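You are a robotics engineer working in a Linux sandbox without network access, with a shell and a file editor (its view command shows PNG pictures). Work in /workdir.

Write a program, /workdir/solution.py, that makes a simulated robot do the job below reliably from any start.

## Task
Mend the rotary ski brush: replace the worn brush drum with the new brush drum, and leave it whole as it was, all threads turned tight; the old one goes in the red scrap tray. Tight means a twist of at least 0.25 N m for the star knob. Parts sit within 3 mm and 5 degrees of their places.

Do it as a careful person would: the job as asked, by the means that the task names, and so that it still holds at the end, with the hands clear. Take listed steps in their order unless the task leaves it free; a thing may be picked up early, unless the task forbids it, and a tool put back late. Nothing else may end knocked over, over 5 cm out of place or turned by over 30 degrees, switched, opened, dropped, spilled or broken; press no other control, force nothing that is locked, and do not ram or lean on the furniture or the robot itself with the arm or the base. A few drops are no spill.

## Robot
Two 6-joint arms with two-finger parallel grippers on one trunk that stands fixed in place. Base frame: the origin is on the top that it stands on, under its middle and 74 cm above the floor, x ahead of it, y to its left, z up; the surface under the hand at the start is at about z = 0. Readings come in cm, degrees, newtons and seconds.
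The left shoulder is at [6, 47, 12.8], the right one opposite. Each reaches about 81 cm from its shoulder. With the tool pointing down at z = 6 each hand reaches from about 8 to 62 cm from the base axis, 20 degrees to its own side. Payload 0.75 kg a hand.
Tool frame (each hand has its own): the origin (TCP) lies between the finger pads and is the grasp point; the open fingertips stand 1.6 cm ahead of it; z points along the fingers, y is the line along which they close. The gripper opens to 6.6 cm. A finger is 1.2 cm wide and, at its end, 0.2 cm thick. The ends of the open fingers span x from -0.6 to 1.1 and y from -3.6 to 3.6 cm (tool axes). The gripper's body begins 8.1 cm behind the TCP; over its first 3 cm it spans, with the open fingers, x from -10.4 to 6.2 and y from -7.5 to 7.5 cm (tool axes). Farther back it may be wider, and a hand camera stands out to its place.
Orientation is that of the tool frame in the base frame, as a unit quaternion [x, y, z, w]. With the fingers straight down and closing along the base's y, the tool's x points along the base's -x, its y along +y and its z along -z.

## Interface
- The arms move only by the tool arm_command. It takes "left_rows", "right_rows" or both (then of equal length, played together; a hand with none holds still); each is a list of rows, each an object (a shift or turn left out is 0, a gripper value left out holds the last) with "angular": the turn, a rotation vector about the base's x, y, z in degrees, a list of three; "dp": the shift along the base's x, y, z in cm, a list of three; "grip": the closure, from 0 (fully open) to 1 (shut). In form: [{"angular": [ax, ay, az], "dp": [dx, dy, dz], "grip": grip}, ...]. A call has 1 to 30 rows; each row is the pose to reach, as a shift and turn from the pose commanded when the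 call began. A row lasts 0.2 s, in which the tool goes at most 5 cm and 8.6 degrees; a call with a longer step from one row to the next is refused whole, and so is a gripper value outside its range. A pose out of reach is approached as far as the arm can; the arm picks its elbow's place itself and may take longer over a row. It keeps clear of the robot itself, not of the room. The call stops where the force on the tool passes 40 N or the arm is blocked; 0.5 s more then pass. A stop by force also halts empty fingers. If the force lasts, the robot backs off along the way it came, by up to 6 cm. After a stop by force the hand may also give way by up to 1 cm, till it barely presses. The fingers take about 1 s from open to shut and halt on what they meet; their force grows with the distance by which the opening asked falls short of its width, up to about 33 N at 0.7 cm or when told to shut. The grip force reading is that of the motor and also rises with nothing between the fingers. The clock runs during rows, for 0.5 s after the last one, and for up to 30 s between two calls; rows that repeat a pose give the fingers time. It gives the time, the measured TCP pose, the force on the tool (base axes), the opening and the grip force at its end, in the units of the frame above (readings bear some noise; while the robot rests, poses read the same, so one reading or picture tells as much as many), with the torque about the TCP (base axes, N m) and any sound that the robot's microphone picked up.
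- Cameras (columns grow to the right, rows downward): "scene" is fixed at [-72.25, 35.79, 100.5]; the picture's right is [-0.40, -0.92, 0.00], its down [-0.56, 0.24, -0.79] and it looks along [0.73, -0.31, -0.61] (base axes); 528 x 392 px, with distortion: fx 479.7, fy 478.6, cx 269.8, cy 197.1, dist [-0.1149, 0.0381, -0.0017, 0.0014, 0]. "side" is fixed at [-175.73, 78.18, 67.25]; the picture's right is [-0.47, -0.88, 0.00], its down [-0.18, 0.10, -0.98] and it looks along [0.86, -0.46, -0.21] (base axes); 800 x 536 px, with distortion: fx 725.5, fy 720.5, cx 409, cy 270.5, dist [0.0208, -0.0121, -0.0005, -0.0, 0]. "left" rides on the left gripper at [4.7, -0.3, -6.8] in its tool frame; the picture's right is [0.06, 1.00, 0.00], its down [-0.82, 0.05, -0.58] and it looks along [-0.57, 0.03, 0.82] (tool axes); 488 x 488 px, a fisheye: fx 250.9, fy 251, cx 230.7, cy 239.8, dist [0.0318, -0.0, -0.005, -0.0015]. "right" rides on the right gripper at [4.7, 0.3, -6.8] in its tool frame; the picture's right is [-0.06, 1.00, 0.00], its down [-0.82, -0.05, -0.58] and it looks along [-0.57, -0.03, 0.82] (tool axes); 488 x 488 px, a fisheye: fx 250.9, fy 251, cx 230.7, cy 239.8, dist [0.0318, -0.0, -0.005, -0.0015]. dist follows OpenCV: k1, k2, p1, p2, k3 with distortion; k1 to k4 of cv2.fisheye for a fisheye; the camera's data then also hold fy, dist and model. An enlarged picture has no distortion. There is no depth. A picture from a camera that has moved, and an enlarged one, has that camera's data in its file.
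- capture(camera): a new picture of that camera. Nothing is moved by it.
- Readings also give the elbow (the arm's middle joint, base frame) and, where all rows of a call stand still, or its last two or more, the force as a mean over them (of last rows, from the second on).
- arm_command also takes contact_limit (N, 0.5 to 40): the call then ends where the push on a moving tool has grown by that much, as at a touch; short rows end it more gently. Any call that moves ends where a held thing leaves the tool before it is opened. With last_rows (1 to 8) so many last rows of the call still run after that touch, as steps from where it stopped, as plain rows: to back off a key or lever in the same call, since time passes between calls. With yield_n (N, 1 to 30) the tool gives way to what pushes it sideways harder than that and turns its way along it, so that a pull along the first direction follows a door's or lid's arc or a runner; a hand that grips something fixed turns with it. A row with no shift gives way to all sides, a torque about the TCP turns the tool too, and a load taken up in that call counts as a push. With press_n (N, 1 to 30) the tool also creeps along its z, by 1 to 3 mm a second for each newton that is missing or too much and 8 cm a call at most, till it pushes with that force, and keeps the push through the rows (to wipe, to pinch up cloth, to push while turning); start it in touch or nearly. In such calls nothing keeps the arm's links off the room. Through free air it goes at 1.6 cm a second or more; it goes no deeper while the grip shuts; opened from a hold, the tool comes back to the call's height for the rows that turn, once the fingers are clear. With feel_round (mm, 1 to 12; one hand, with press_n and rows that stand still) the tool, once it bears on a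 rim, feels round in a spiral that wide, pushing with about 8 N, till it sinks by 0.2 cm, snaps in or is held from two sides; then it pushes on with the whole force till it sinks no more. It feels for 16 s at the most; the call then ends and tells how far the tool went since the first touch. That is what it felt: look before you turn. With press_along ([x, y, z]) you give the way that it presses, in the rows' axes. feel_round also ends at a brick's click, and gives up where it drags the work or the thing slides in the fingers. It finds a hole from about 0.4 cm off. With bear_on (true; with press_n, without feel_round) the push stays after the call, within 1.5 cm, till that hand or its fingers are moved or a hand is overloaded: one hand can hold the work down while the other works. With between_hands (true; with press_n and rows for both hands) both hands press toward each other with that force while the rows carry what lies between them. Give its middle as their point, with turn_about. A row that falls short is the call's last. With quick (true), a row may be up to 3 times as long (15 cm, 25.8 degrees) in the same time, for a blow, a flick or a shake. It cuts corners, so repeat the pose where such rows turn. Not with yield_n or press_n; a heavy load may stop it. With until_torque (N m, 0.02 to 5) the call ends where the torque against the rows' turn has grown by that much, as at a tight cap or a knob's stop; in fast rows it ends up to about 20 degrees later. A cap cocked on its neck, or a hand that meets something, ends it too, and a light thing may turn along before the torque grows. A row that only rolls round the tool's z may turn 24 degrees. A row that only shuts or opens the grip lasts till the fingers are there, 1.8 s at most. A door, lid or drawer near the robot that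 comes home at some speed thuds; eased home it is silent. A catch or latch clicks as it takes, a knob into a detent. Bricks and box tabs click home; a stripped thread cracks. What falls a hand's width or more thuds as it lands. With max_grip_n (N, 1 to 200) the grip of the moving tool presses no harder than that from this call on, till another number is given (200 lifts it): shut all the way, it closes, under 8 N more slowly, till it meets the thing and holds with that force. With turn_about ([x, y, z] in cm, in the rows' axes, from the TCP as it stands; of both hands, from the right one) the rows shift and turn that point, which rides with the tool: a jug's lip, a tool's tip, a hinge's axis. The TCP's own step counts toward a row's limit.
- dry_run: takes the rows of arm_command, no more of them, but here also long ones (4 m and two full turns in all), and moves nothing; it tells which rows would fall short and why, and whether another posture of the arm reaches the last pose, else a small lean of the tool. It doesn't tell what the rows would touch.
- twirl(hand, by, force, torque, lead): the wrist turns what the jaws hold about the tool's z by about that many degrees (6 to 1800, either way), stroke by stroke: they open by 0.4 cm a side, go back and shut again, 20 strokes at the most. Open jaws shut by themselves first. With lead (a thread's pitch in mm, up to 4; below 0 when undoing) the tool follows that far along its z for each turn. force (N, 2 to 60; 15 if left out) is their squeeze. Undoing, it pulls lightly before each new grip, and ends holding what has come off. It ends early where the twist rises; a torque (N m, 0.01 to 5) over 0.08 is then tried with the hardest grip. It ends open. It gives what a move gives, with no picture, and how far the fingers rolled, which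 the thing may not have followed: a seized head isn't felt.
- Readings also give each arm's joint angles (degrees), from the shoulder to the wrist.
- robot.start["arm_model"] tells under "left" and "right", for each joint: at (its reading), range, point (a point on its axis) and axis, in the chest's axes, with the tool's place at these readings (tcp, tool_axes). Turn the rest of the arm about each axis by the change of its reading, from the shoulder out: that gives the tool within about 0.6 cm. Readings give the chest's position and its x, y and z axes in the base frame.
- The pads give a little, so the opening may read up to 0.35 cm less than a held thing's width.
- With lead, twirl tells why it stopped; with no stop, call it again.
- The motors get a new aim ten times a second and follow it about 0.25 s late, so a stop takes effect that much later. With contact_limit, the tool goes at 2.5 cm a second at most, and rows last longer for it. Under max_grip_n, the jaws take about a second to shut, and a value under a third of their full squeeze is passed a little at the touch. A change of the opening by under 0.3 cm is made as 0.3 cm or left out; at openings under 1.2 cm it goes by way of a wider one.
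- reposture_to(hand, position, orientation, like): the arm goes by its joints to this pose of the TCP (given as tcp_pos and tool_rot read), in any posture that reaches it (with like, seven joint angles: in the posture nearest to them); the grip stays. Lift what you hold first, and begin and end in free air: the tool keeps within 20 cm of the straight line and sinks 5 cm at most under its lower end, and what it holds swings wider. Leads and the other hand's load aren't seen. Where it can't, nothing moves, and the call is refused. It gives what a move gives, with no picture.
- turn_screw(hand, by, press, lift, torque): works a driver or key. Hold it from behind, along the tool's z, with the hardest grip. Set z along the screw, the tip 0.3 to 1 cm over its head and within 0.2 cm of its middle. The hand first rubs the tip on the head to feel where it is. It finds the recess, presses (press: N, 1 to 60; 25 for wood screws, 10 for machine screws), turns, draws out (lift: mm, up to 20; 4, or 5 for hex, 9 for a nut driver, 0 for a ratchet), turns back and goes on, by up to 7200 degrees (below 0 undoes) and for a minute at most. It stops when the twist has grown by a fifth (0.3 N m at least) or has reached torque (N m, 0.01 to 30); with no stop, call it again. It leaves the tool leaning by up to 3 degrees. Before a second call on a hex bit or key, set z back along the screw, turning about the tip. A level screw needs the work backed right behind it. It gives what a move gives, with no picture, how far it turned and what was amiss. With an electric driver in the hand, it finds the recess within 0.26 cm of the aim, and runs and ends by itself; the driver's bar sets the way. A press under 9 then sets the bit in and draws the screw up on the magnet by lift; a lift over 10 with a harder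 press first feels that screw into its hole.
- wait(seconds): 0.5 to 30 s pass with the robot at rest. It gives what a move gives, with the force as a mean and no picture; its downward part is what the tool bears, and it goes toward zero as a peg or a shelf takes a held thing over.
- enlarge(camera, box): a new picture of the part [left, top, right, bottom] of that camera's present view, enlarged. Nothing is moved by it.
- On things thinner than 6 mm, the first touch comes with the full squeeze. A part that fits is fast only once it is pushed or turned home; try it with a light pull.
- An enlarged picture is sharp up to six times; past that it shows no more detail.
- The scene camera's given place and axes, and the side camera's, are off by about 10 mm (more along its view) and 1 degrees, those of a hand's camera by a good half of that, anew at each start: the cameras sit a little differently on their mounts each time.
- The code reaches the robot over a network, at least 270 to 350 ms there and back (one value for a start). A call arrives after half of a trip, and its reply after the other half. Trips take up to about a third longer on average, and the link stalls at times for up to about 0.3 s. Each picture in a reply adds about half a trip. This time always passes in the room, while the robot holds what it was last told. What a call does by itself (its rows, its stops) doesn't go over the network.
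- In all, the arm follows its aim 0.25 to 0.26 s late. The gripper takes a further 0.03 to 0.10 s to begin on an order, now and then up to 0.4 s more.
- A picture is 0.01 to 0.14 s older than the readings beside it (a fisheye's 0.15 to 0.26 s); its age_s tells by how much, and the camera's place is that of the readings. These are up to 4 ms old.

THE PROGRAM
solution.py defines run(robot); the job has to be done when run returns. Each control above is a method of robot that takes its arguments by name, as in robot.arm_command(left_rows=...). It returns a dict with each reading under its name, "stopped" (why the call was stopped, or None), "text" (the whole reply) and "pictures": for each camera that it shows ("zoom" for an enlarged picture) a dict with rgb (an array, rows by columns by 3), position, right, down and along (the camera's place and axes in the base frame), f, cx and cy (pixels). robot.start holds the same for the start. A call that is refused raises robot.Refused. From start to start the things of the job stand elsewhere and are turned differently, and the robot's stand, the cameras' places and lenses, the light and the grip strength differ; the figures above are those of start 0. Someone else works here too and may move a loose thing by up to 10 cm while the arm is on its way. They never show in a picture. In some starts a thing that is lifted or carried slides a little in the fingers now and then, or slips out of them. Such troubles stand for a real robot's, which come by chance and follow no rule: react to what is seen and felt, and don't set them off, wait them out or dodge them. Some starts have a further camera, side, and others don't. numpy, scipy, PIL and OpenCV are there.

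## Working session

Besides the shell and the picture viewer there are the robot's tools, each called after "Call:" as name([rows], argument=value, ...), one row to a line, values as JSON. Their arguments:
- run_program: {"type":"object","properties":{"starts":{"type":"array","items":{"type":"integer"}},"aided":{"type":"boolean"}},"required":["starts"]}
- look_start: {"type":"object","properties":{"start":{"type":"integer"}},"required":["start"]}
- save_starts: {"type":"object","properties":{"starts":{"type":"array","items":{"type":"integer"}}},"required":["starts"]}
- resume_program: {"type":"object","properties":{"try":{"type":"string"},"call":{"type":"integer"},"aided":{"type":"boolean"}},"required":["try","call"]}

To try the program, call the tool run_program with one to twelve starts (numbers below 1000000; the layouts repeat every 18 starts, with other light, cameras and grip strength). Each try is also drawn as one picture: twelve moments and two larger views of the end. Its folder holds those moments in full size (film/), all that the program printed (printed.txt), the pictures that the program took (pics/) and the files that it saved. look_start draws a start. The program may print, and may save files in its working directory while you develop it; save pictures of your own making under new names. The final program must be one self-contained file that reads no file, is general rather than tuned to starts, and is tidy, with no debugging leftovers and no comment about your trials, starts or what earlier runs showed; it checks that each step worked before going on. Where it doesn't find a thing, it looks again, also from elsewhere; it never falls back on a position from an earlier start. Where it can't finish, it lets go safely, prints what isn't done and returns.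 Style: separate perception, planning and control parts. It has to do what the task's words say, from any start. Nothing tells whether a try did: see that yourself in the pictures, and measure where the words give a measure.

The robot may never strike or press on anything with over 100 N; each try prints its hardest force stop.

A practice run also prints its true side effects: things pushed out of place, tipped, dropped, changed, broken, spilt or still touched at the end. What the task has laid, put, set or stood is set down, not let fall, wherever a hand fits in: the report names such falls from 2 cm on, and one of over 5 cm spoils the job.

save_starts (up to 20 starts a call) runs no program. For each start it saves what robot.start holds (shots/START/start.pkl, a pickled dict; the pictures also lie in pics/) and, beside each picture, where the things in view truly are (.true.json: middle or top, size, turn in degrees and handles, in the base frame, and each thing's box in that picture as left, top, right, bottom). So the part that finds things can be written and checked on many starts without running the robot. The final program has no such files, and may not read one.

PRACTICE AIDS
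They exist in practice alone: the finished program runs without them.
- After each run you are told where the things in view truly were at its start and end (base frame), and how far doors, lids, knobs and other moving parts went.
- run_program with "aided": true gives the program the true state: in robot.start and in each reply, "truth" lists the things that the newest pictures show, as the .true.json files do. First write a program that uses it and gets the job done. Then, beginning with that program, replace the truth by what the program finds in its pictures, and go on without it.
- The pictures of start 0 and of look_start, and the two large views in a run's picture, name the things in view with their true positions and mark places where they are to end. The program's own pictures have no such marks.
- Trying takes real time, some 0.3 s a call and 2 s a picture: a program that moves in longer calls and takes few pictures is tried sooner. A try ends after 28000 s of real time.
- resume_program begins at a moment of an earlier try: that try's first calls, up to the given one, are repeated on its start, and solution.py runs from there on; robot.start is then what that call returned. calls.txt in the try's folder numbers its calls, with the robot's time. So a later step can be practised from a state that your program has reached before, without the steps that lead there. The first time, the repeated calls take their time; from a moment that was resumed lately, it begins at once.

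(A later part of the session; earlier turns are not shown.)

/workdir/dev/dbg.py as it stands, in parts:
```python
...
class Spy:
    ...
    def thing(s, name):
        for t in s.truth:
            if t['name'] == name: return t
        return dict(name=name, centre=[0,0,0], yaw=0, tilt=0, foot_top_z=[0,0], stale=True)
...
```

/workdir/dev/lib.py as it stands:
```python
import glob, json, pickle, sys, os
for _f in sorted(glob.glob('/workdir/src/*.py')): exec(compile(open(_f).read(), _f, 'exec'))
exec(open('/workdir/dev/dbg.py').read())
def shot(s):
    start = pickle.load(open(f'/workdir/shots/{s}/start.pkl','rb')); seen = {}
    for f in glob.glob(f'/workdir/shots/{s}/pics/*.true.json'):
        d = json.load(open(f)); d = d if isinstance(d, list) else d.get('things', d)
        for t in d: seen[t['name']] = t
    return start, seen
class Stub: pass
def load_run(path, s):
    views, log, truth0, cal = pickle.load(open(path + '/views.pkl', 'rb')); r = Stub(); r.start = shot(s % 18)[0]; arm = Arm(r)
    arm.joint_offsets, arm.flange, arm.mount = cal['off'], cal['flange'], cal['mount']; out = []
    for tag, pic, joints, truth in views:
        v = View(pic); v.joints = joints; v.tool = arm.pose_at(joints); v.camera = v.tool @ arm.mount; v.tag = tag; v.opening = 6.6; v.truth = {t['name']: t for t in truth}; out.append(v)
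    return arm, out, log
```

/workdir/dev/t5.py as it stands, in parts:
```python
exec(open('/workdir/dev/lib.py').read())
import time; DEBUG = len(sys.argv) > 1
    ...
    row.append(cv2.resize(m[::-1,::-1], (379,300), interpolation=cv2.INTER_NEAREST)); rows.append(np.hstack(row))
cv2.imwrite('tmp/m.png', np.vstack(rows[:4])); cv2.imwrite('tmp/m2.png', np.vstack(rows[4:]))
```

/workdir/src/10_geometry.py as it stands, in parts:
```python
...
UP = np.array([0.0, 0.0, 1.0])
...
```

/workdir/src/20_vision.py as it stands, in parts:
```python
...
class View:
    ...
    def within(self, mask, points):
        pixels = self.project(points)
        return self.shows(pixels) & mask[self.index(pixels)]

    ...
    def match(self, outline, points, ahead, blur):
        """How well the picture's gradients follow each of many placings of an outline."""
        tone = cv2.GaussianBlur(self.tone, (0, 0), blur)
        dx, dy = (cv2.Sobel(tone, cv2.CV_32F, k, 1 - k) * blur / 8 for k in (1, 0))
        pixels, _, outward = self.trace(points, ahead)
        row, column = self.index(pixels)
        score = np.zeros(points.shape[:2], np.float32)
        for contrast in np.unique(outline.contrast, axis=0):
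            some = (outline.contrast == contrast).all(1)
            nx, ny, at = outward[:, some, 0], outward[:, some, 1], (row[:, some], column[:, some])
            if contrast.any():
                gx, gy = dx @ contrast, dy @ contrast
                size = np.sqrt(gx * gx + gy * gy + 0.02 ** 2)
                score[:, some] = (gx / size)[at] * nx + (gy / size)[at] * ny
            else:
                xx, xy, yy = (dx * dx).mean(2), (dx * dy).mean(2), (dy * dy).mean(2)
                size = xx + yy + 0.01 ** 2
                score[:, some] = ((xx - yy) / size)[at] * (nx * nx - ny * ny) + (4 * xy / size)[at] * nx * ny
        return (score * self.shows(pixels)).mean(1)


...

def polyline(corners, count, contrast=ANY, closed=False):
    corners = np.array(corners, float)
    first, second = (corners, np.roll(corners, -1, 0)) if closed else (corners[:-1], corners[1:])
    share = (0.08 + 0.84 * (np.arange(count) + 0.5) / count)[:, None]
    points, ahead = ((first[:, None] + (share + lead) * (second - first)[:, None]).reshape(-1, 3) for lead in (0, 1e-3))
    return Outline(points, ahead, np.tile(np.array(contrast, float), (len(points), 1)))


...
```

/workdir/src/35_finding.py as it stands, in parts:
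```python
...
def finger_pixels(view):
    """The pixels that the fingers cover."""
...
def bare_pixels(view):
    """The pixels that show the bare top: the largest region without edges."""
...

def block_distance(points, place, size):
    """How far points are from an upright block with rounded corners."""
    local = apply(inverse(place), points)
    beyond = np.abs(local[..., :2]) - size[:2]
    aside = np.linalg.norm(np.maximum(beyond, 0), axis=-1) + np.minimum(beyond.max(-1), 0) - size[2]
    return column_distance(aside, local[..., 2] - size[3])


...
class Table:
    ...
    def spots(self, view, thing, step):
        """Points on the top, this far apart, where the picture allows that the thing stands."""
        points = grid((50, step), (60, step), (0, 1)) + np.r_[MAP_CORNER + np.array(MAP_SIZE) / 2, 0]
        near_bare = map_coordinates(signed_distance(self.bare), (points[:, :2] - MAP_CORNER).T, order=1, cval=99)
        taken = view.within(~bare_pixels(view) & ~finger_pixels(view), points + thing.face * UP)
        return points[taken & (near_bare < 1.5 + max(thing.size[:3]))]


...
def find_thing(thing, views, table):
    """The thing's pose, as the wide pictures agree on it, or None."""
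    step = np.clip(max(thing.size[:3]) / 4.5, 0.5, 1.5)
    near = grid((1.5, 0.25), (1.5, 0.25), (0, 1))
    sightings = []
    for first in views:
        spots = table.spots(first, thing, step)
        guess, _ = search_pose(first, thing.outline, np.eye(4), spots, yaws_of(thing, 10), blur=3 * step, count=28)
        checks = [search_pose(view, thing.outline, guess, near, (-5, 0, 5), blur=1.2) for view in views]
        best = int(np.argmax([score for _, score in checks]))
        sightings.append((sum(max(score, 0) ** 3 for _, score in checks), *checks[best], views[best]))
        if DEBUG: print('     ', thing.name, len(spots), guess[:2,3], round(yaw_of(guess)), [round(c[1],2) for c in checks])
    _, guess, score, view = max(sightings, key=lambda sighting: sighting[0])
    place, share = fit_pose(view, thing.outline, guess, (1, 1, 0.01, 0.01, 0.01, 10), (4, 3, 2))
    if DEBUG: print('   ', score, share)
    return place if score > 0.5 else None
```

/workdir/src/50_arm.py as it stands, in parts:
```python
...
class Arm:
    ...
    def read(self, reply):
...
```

```bash
cd /workdir; python3 - <<'EOF'
s = open('/workdir/src/20_vision.py').read()
s = s.replace("size = np.sqrt(gx * gx + gy * gy + 0.02 ** 2)", "size = np.sqrt(gx * gx + gy * gy + (0.08 if is_hue(contrast) else 0.02) ** 2)")
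s = s.replace('''def polyline(''', '''def is_hue(contrast):
    return np.any(contrast) and abs(np.sum(contrast)) < 0.1


def polyline(''')
open('/workdir/src/20_vision.py','w').write(s)
s = open('/workdir/src/35_finding.py').read()
s = s.replace('''def block_distance(''', '''def likely_pixels(view, thing):
    """The pixels where the middle of the thing may be: off the bare top, and by its hue if it has one."""
    bare, contrast = bare_pixels(view), thing.outline.contrast[0]
    likely = ~bare & ~finger_pixels(view)
    if is_hue(contrast):
        hue = view.tone @ np.float32(contrast)
        likely &= distance_transform_edt(hue > np.median(hue[bare]) - 0.3) < 4 * max(thing.size[:3])
    return likely


def block_distance(''')
s = s.replace("taken = view.within(~bare_pixels(view) & ~finger_pixels(view), points + thing.face * UP)\n        return points[taken &", "likely = view.within(likely_pixels(view, thing), points + thing.face * UP)\n        return points[likely &")
s = s.replace("/ 4.5, 0.5, 1.5)", "/ 4.5, 0.5, 1.0)")
s = s.replace("""        spots = table.spots(first, thing, step)
""", """        spots = table.spots(first, thing, step)
        if not len(spots):
            continue
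""")
s = s.replace("""    _, guess, score, view = max(""", """    if not sightings:
        return None
    _, guess, score, view = max(""")
open('/workdir/src/35_finding.py','w').write(s)
EOF
python3 dev/t5.py 1 | cut -c1-120 > tmp/o.txt; grep -v '^ ' tmp/o.txt; grep '^    [0-9]' tmp/o.txt | awk '{printf "%.2f/%.2f ", $1, $2}'; echo; grep '  stand' tmp/o.txt
```

```text
18  star knob NONE | [ 1.15 -0.72] -8 4.4s | [ 0.33 -1.23] -2 8.0s
20  | [-0.28 -0.22] -1 2.3s | [-0.72 -0.62] -19 3.5s | [-0.55 -0.59] -1 6.3s
22  | [ 1.68 -0.42] -1 2.6s | [ 1.59 -0.6 ] 15 3.9s | [ 1.12 -1.09] -1 7.3s
24  | [0.26 0.15] -1 2.4s | [-0.68 -0.14] 26 3.7s | [ 0.48 -0.16] 1 6.7s
25  | [-0.39  0.33] 0 2.2s | [-0.01  0.39] 13 3.4s | [-0.67  0.54] 0 6.3s
30  | [ 0.38 -0.59] -2 2.3s | [ 0.45 -1.19] -4 3.6s | [-0.16 -1.24] -3 6.7s
34  | [-0.16 -0.07] -0 2.4s | [0.2  0.43] -8 3.5s | [-0.26 -0.1 ] -0 6.7s
35  | [-0.57 -0.21] -1 2.3s | [-0.61 -0.43] 9 3.5s | [-0.91 -0.38] -1 6.5s
0.49/0.46 0.91/0.94 0.93/0.95 0.58/0.70 0.94/0.76 0.93/1.00 0.63/0.46 0.95/0.97 0.92/0.78 0.64/0.72 0.94/1.00 0.87/0.75 0.62/0.61 0.93/0.67 0.93/0.94 0.64/0.68 0.94/1.00 0.94/0.78 0.50/0.50 0.92/0.99 0.93/1.00 0.61/0.69 0.91/1.00 0.91/0.98 
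      stand 250 [ 37.5 -14. ] -110 [0.32, 0.21, 0.13, 0.15]
      stand 989 [ 50.5 -20. ] -50 [0.15, 0.43, 0.13, 0.12]
      stand 625 [  4.5 -16. ] -50 [0.03, 0.46, 0.41, 0.49]
      stand 502 [  3.5 -16. ] -50 [0.02, 0.46, 0.41, 0.49]
      stand 114 [ 47.5 -15. ] -120 [0.29, 0.24, 0.15, 0.15]
      stand 804 [ 10.5 -17. ] -50 [0.01, 0.47, 0.48, 0.58]
      stand 457 [ 10.5 -16. ] -50 [0.01, 0.47, 0.48, 0.58]
      stand 346 [ 10.5 -17. ] -50 [0.01, 0.47, 0.48, 0.58]
      stand 345 [ 39.5 -12. ] 80 [0.41, 0.24, 0.12, 0.05]
      stand 894 [  5.5 -16. ] -40 [0.06, 0.54, 0.53, 0.63]
      stand 793 [  5.5 -16. ] -40 [0.06, 0.54, 0.53, 0.63]
      stand 350 [  4.5 -16. ] -50 [0.05, 0.54, 0.53, 0.63]
      stand 334 [45.5 -6. ] 60 [0.29, 0.24, 0.25, 0.13]
      stand 879 [ 10.5 -16. ] -50 [0.35, 0.55, 0.53, 0.64]
      stand 597 [ 11.5 -16. ] -50 [0.35, 0.55, 0.53, 0.64]
      stand 482 [ 10.5 -16. ] -40 [0.35, 0.55, 0.53, 0.64]
      stand 409 [ 56.5 -17. ] 40 [0.29, 0.46, 0.02, 0.09]
      stand 822 [ 10.5 -16. ] -50 [0.27, 0.5, 0.51, 0.62]
      stand 321 [  9.5 -15. ] -50 [0.27, 0.5, 0.51, 0.62]
      stand 436 [ 10.5 -16. ] -40 [0.27, 0.5, 0.46, 0.62]
      stand 263 [41.5 -7. ] -110 [0.25, 0.11, 0.23, 0.15]
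      stand 856 [ 16.5 -22. ] -40 [0.08, 0.52, 0.2, 0.13]
      stand 573 [ 11.5 -17. ] -60 [0.06, 0.39, 0.41, 0.46]
      stand 211 [ 10.5 -17. ] -50 [0.07, 0.51, 0.42, 0.64]
      stand 463 [ 47.5 -18. ] 60 [0.37, 0.19, 0.2, 0.03]
      stand 984 [ 13.5 -18. ] -40 [0.16, 0.51, 0.23, 0.14]
      stand 636 [  7.5 -13. ] -40 [0.17, 0.5, 0.38, 0.5]
      stand 252 [  6.5 -13. ] -40 [0.17, 0.5, 0.38, 0.5]
      stand 419 [ 35.5 -15. ] -110 [0.35, 0.27, 0.17, 0.08]
      stand 878 [ 15.5 -22. ] -40 [0.2, 0.51, 0.19, 0.11]
      stand 624 [ 40.5 -10. ] -40 [0.16, 0.18, 0.29, 0.13]
      stand 315 [  9.5 -17. ] -50 [0.14, 0.48, 0.35, 0.61]
```

```bash
cd /workdir
python3 - <<'EOF'
exec(open('/workdir/dev/lib.py').read())
ims=[]
for r in ('016','017','020'):
    for tag,pic,cam,tool in pickle.load(open(f'runs/{r}_start3/views.pkl','rb')):
        if tag.startswith(('above','parked','bare','table','held')) and pic.get('model')!='fisheye':
            im = cv2.resize(pic['rgb'][:,:,::-1],(330,330),interpolation=cv2.INTER_AREA); cv2.putText(im,tag,(4,14),0,0.5,(0,255,255),1); ims.append(im)
ims += [ims[0]*0]*(-len(ims)%5)
cv2.imwrite('tmp/m.png', np.vstack([np.hstack(ims[k:k+5]) for k in range(0,len(ims),5)]))
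EOF
```

```text
(no output)
```

View /workdir/tmp/m.png

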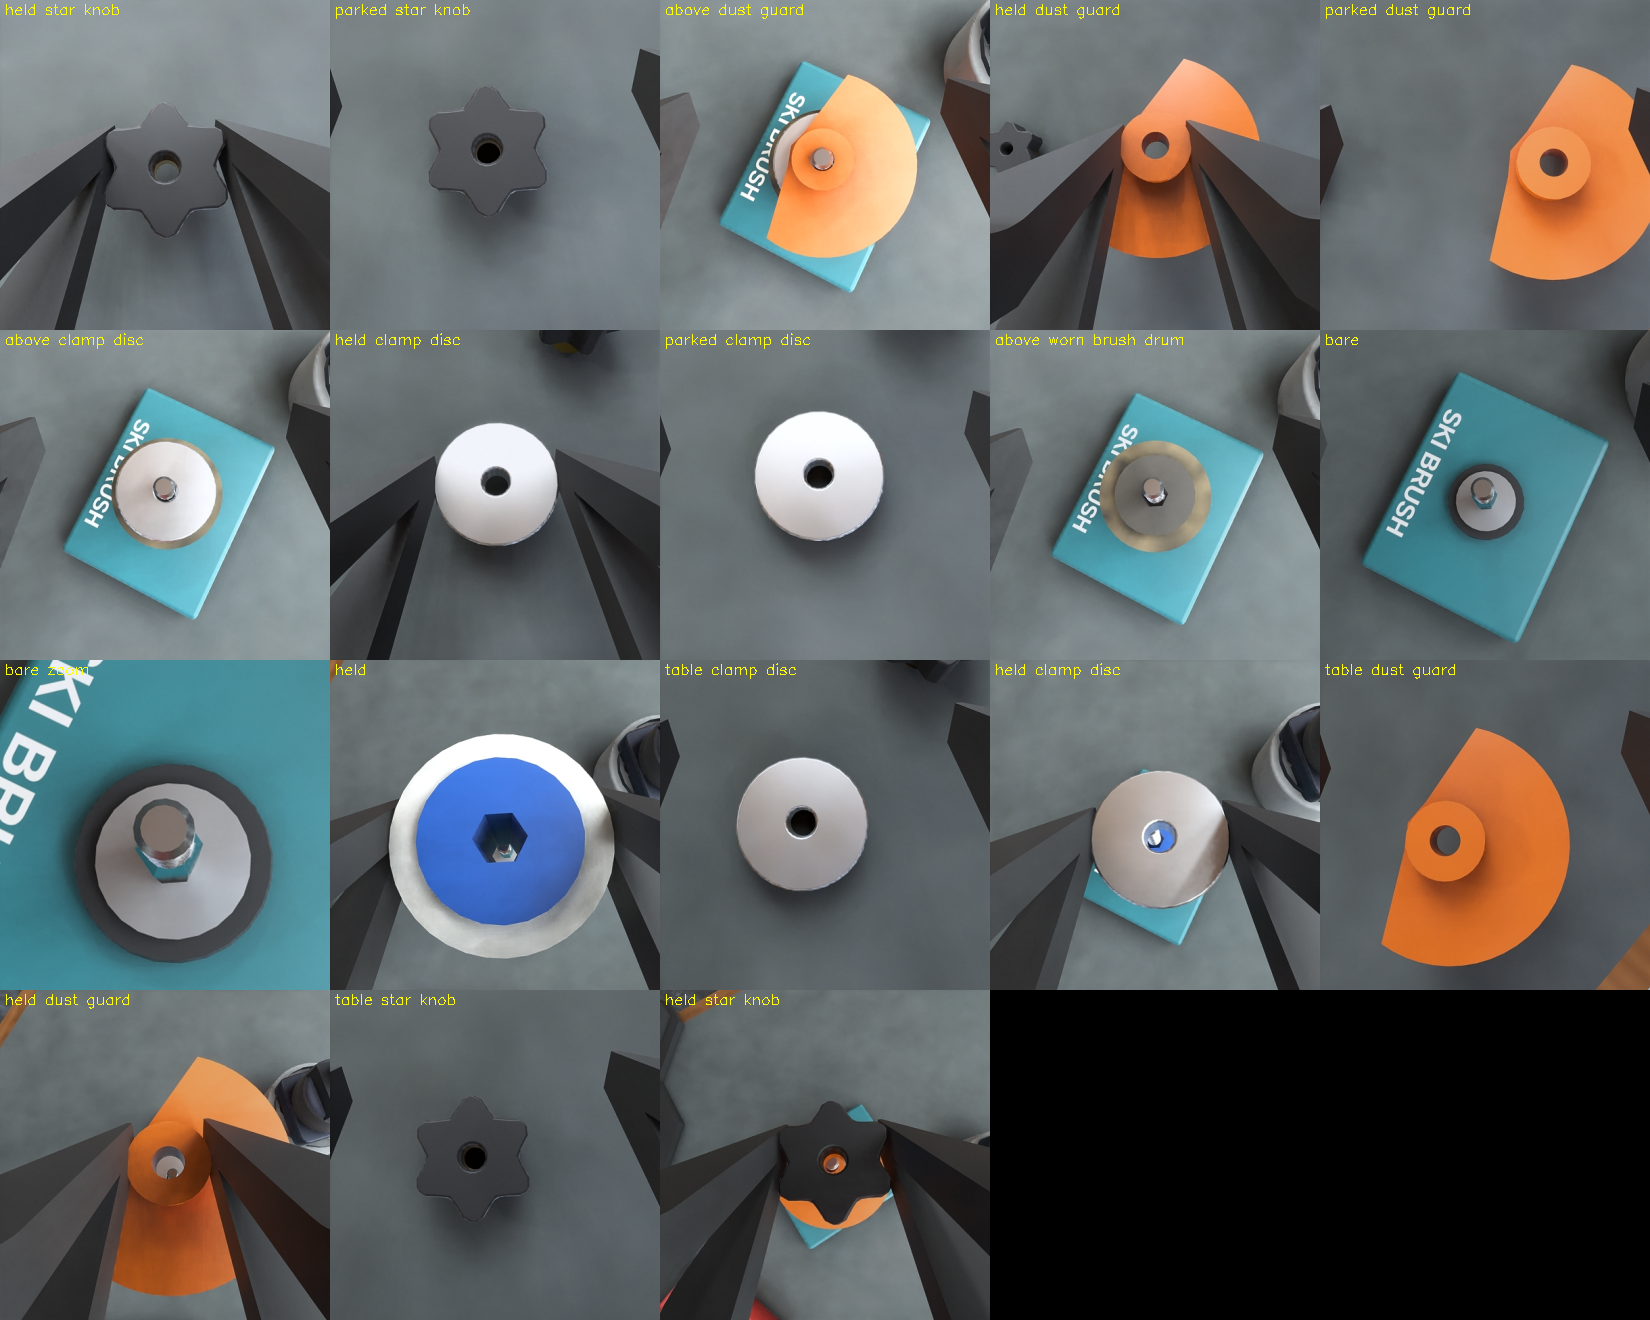

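```bash
cd /workdir && ls src dev && wc -l src/* && cat src/00* src/10_geometry.py src/20_vision.py
```

```text
dev:
base.py
build.sh
dbg.py
e1.py
e10.py
e11.py
e12.py
e13.py
e14.py
e15.py
e16.py
e17.py
e18.py
e19.py
e2.py
e20.py
e21.py
e3.py
e4.py
e5.py
e6.py
e7.py
e8.py
e9.py
fingers.py
fingers2.py
fingers3.py
fr.py
fr2.py
geom.py
geom2.py
kin.py
lib.py
mont.py
plot.py
t1.py
t2.py
t3.py
t4.py
t5.py
top.py
vis.py

src:
10_geometry.py
20_vision.py
30_shapes.py
35_finding.py
50_arm.py
55_calib.py
60_planning.py
  151 src/10_geometry.py
  200 src/20_vision.py
   76 src/30_shapes.py
  115 src/35_finding.py
  132 src/50_arm.py
   30 src/55_calib.py
   92 src/60_planning.py
  796 total
import itertools
from dataclasses import dataclass

import cv2
import numpy as np
from scipy.ndimage import distance_transform_edt, map_coordinates
from scipy.optimize import least_squares
from scipy.spatial.transform import Rotation

# =============================================================================
# Geometry (cm and degrees; a pose is a 4 x 4 matrix)
# =============================================================================

UP = np.array([0.0, 0.0, 1.0])


def rotation(vector):
    return Rotation.from_rotvec(vector, degrees=True).as_matrix()


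def turn_of(matrix):
    return Rotation.from_matrix(matrix[:3, :3]).as_rotvec(degrees=True)


def pose(position=(0, 0, 0), axes=None):
    result = np.eye(4)
    result[:3, 3] = position
    if axes is not None:
        result[:3, :3] = axes
    return result


def upright(position, yaw=0.0):
    return pose(position, rotation(yaw * UP))


def nudge(six):
    """The pose of a shift (first three values) and a turn (last three)."""
    return pose(six[:3], rotation(six[3:]))


def gap(target, origin):
    """The shift and turn, in base axes, that lead from origin to target."""
    return np.r_[target[:3, 3] - origin[:3, 3], turn_of(target[:3, :3] @ origin[:3, :3].T)]


def moved(origin, shift=(0, 0, 0), turn=(0, 0, 0)):
    return pose(origin[:3, 3] + shift, rotation(turn) @ origin[:3, :3])


def swung(origin, pivot, angle):
    """A pose after a turn about the vertical through pivot."""
    return upright(pivot, angle) @ pose(-np.asarray(pivot)) @ origin


def apply(transform, points):
    return np.asarray(points, float) @ transform[:3, :3].T + transform[:3, 3]


def inverse(transform):
    return np.linalg.inv(transform)


def yaw_of(transform):
    return yaw_toward(transform[:3, 0])


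def yaw_toward(direction):
    return np.degrees(np.arctan2(direction[1], direction[0]))


def tilt_of(transform):
    return np.degrees(np.arccos(np.clip(transform[2, 2], -1, 1)))


def wrap(angle, period=360.0):
    return (angle + period / 2) % period - period / 2


def heading(azimuth):
    return np.array([np.cos(np.radians(azimuth)), np.sin(np.radians(azimuth)), 0.0])


def leaning(azimuth, lean):
    """Tool axes with the wrist toward azimuth, the jaws level and the camera on top."""
    return rotation(azimuth * UP) @ rotation([0, lean + 180, 0])


def line(origin, target, step=2.5, turn_step=7.0):
    """Poses on the straight way from origin (left out) to target."""
    way = gap(target, origin)
    count = int(np.ceil(max(np.linalg.norm(way[:3]) / step, np.linalg.norm(way[3:]) / turn_step, 1)))
    return [moved(origin, way[:3] * k / count, way[3:] * k / count) for k in range(1, count + 1)]


class Kinematics:
    """The right arm's chain, from the model that the robot gives."""

    def __init__(self, start):
        model = start["arm_model"]["right"]
        chest = np.array(start["chest position"])
        self.live = [k for k, axis in enumerate(model["axis"]) if any(axis)]
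        self.zero = np.array(model["at"])[self.live]
        self.range = np.array(model["range"])[self.live]
        self.axes = np.array(model["axis"])[self.live]
        self.axes /= np.linalg.norm(self.axes, axis=1, keepdims=True)
        self.points = np.array(model["point"])[self.live] + chest
        tool_axes = Rotation.from_matrix(np.array(model["tool_axes"]).T).as_matrix()
        self.tool = pose(np.array(model["tcp"]) + chest, tool_axes)

    def chain(self, joints):
        """The tool's pose, and each joint's axis and point."""
        link = np.eye(4)
        axes, points = [], []
        turns = rotation(self.axes * (joints - self.zero)[:, None])
        for axis, point, turn in zip(self.axes, self.points, turns):
            axes.append(link[:3, :3] @ axis)
            points.append(link[:3, :3] @ point + link[:3, 3])
            link = link @ pose(point - turn @ point, turn)
        return link @ self.tool, np.array(axes), np.array(points)

    def forward(self, joints):
        return self.chain(joints)[0]

    def jacobian(self, joints):
        tool, axes, points = self.chain(joints)
        return tool, np.vstack([np.radians(np.cross(axes, tool[:3, 3] - points)).T, axes.T])

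    def solve(self, target, joints):
        """The joint angles near the given ones that reach target, or None."""
        joints = np.array(joints, float)
        for _ in range(30):
            tool, jacobian = self.jacobian(joints)
            error = gap(target, tool)
            if np.abs(error).max() < 1e-3:
                return joints
            step = np.linalg.solve(jacobian.T @ jacobian + 1e-6 * np.eye(6), jacobian.T @ error)
            joints += step * min(1.0, 25.0 / np.abs(step).max())
        return None

    def posture(self, target):
        """The joint angles that reach target with the elbow up and the wrist bent down, or None."""
        wrist = apply(target @ inverse(self.tool), self.points[4]) - self.points[0]
        joints = np.array([yaw_toward(wrist), 0, 90, 0, 90, 0])
        straight = self.forward(joints)
        tilt = Rotation.align_vectors([target[:3, 2]], [straight[:3, 2]])[0].as_matrix()
        joints[5] = yaw_of((tilt @ straight[:3, :3]).T @ target[:3, :3]) * np.sign(self.axes[5] @ self.tool[:3, 2])
        joints = self.solve(target, joints)
        return None if joints is None else wrap(joints)


# =============================================================================
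# Perception: pictures and the fitting of outlines to them
# =============================================================================

class View:
    """A picture with its lens and the pose of its camera."""

    def __init__(self, picture, camera=None):
        self.picture = picture
        self.rgb = picture["rgb"]
        axes = np.array([picture["right"], picture["down"], picture["along"]]).T
        self.stated = pose(picture["position"], Rotation.from_matrix(axes).as_matrix())
        self.camera = self.stated if camera is None else camera
        self.tone = cv2.GaussianBlur(np.log(self.rgb.astype(np.float32) + 12), (0, 0), 0.9)

    def pixels(self, points):
        """Where points, given in the camera's own axes, fall in the picture."""
        lens = self.picture
        x, y, z = np.moveaxis(points, -1, 0)
        if lens.get("model") == "fisheye":
            radius = np.hypot(x, y) + 1e-9
            angle = np.minimum(np.arctan2(radius, z), 1.45)
            scale = angle * np.polyval([*lens["dist"][::-1], 1], angle ** 2) / radius
            x, y = x * scale, y * scale
        else:
            x, y = x / np.maximum(z, 1e-3), y / np.maximum(z, 1e-3)
            if lens.get("model") == "radial":
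                k1, k2, p1, p2, k3 = lens["dist"]
                r2 = np.minimum(x * x + y * y, 1.5)
                gain = np.polyval([k3, k2, k1, 1], r2)
                x, y = (x * gain + 2 * p1 * x * y + p2 * (r2 + 2 * x * x),
                        y * gain + 2 * p2 * x * y + p1 * (r2 + 2 * y * y))
        return np.stack([lens["f"] * x + lens["cx"], lens.get("fy", lens["f"]) * y + lens["cy"]], -1)

    def project(self, points):
        return self.pixels(apply(inverse(self.camera), points))

    def shows(self, pixels, margin=2):
        size = np.array(self.rgb.shape[1::-1])
        return ((pixels > margin) & (pixels < size - 1 - margin)).all(-1)

    def index(self, pixels):
        column, row = np.moveaxis(np.clip(np.rint(pixels), 0, np.array(self.rgb.shape[1::-1]) - 1), -1, 0).astype(int)
        return row, column

    def within(self, mask, points):
        pixels = self.project(points)
        return self.shows(pixels) & mask[self.index(pixels)]

    def trace(self, points, ahead):
        """An outline's pixels, and there its unit directions along and outward."""
        pixels = self.project(points)
        along = self.project(ahead) - pixels
        along /= np.linalg.norm(along, axis=-1, keepdims=True) + 1e-12
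        return pixels, along, np.stack([-along[..., 1], along[..., 0]], -1)

    def edges(self, outline, reach):
        """The strongest edge within reach pixels across each point of an outline."""
        pixels, along, outward = self.trace(outline.points, outline.ahead)
        steps = np.arange(-reach - 1, reach + 1.01, 0.5)
        across = pixels[:, None] + steps[None, :, None] * outward[:, None]
        profile = sum(sample(self.tone, across + side * along[:, None]) for side in (-1.5, 0, 1.5)) / 3
        slope, steps = profile[:, 2:] - profile[:, :-2], steps[1:-1]
        strength = np.where(outline.contrast.any(1)[:, None],
                            np.einsum("nsc,nc->ns", slope, outline.contrast),
                            np.linalg.norm(slope, axis=2))
        middle = strength[:, 1:-1]
        peaks = middle * (middle >= strength[:, 2:]) * (middle > strength[:, :-2])
        peaks = peaks * np.exp(-0.5 * (steps[1:-1] / reach) ** 2)
        best = peaks.argmax(1) + 1
        before, at, after = (strength[np.arange(len(best)), best + k] for k in (-1, 0, 1))
        offset = steps[best] + 0.25 * np.clip((before - after) / (before - 2 * at + after - 1e-9), -1, 1)
        weight = (peaks.max(1) > 0.015) * self.shows(pixels) * np.clip(at / 0.06, 0, 1)
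        return pixels + offset[:, None] * outward, outward, weight

    def match(self, outline, points, ahead, blur):
        """How well the picture's gradients follow each of many placings of an outline."""
        tone = cv2.GaussianBlur(self.tone, (0, 0), blur)
        dx, dy = (cv2.Sobel(tone, cv2.CV_32F, k, 1 - k) * blur / 8 for k in (1, 0))
        pixels, _, outward = self.trace(points, ahead)
        row, column = self.index(pixels)
        score = np.zeros(points.shape[:2], np.float32)
        for contrast in np.unique(outline.contrast, axis=0):
            some = (outline.contrast == contrast).all(1)
            nx, ny, at = outward[:, some, 0], outward[:, some, 1], (row[:, some], column[:, some])
            if contrast.any():
                gx, gy = dx @ contrast, dy @ contrast
                size = np.sqrt(gx * gx + gy * gy + (0.08 if is_hue(contrast) else 0.02) ** 2)
                score[:, some] = (gx / size)[at] * nx + (gy / size)[at] * ny
            else:
                xx, xy, yy = (dx * dx).mean(2), (dx * dy).mean(2), (dy * dy).mean(2)
                size = xx + yy + 0.01 ** 2
                score[:, some] = ((xx - yy) / size)[at] * (nx * nx - ny * ny) + (4 * xy / size)[at] * nx * ny
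        return (score * self.shows(pixels)).mean(1)


def sample(image, pixels):
    pixels = pixels.astype(np.float32)
    return cv2.remap(image, pixels[..., 0], pixels[..., 1], cv2.INTER_LINEAR, borderMode=cv2.BORDER_REPLICATE)


@dataclass
class Outline:
    """Points on edges, a point just ahead of each, and the change of log colour outward (0: any)."""
    points: np.ndarray
    ahead: np.ndarray
    contrast: np.ndarray

    def __add__(self, other):
        return Outline(*(np.concatenate([a, b]) for a, b in zip(vars(self).values(), vars(other).values())))

    def __getitem__(self, some):
        return Outline(self.points[some], self.ahead[some], self.contrast[some])

    def at(self, transform):
        return Outline(apply(transform, self.points), apply(transform, self.ahead), self.contrast)


ANY = (0, 0, 0)
TEAL = (1, -0.5, -0.5)
ORANGE = (-1, 0.3, 0.7)
BLUE = (0.8, 0.2, -1)
RED = (-1, 0.5, 0.5)
DARK = (0.33, 0.33, 0.33)
LIGHT = (-0.33, -0.33, -0.33)


def is_hue(contrast):
    return np.any(contrast) and abs(np.sum(contrast)) < 0.1


def polyline(corners, count, contrast=ANY, closed=False):
    corners = np.array(corners, float)
    first, second = (corners, np.roll(corners, -1, 0)) if closed else (corners[:-1], corners[1:])
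    share = (0.08 + 0.84 * (np.arange(count) + 0.5) / count)[:, None]
    points, ahead = ((first[:, None] + (share + lead) * (second - first)[:, None]).reshape(-1, 3) for lead in (0, 1e-3))
    return Outline(points, ahead, np.tile(np.array(contrast, float), (len(points), 1)))


def circle(radius, height, count, contrast=ANY, span=(0, 360)):
    angles = span[0] + (np.arange(count) + 0.5) / count * (span[1] - span[0])
    points, ahead = (np.array([radius * heading(a + lead) + height * UP for a in angles]) for lead in (0, 0.05))
    return Outline(points, ahead, np.tile(np.array(contrast, float), (count, 1)))


def rectangle(length, width, height, count, contrast=ANY):
    corners = [(x * length / 2, y * width / 2, height) for x, y in ((1, -1), (1, 1), (-1, 1), (-1, -1))]
    return polyline(corners, count, contrast, closed=True)


def fit_edges(view, shape, spread, reaches):
    """Adjusts the values that shape(values) takes, from zero and about as far as spread,
    till its outline lies on edges. Gives them, and the share of the outline that does."""
    stiffness = 1 / np.array(spread, float) ** 2
    values = np.zeros(len(spread))
    for reach in reaches:
        found, outward, strength = view.edges(shape(values), reach)

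        def misses(trial):
            return ((view.project(shape(trial).points) - found) * outward).sum(1)

        miss = misses(values)
        slopes = np.stack([(misses(values + 1e-3 * unit) - miss) / 1e-3 for unit in np.eye(len(values))], 1)
        step = np.zeros(len(values))
        for scale in max(0.5, reach / 4) * np.array([3, 2, 1, 1, 1, 1]):
            weight = strength / (1 + ((miss + slopes @ step) / scale) ** 2) ** 1.5
            step = -np.linalg.solve(slopes.T @ (slopes * weight[:, None]) + np.diag(stiffness),
                                    slopes.T @ (weight * miss) + stiffness * values)
        values = values + step
    return values, float(np.mean((np.abs(misses(values)) < 1.2) & (strength > 0)))


def fit_pose(view, outline, guess, spread, reaches=(8, 5, 3, 2), pivot=(0, 0, 0)):
    """The pose near guess at which an outline lies on edges, and the share of it that does."""
    centre = guess @ pose(pivot)

    def placed(values):
        return moved(centre, values[:3], values[3:]) @ pose(-np.array(pivot))

    values, share = fit_edges(view, lambda values: outline.at(placed(values)), spread, reaches)
    return placed(values), share


def search_pose(view, outline, guess, shifts, yaws=(0,), blur=2.0, count=70):
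    """The best of all the given shifts and yaws of an outline about guess, and its score."""
    outline = outline[::max(1, len(outline.points) // count)]
    turned = [outline.at(moved(guess, turn=yaw * UP)) for yaw in yaws]
    points, ahead = (np.concatenate([getattr(o, part)[None] + shifts[:, None] for o in turned]).astype(np.float32)
                     for part in ("points", "ahead"))
    scores = view.match(outline, points, points + 30 * (ahead - points), blur)
    yaw, shift = divmod(int(scores.argmax()), len(shifts))
    return moved(guess, shifts[shift], yaws[yaw] * UP), float(scores.max())


def grid(*axes):
    """All the combinations of offsets; each axis is given as (extent, step)."""
    spans = [np.arange(-round(extent / step), round(extent / step) + 1) * step for extent, step in axes]
    return np.array(list(itertools.product(*spans)))

cat: 'src/00*': No such file or directory
```

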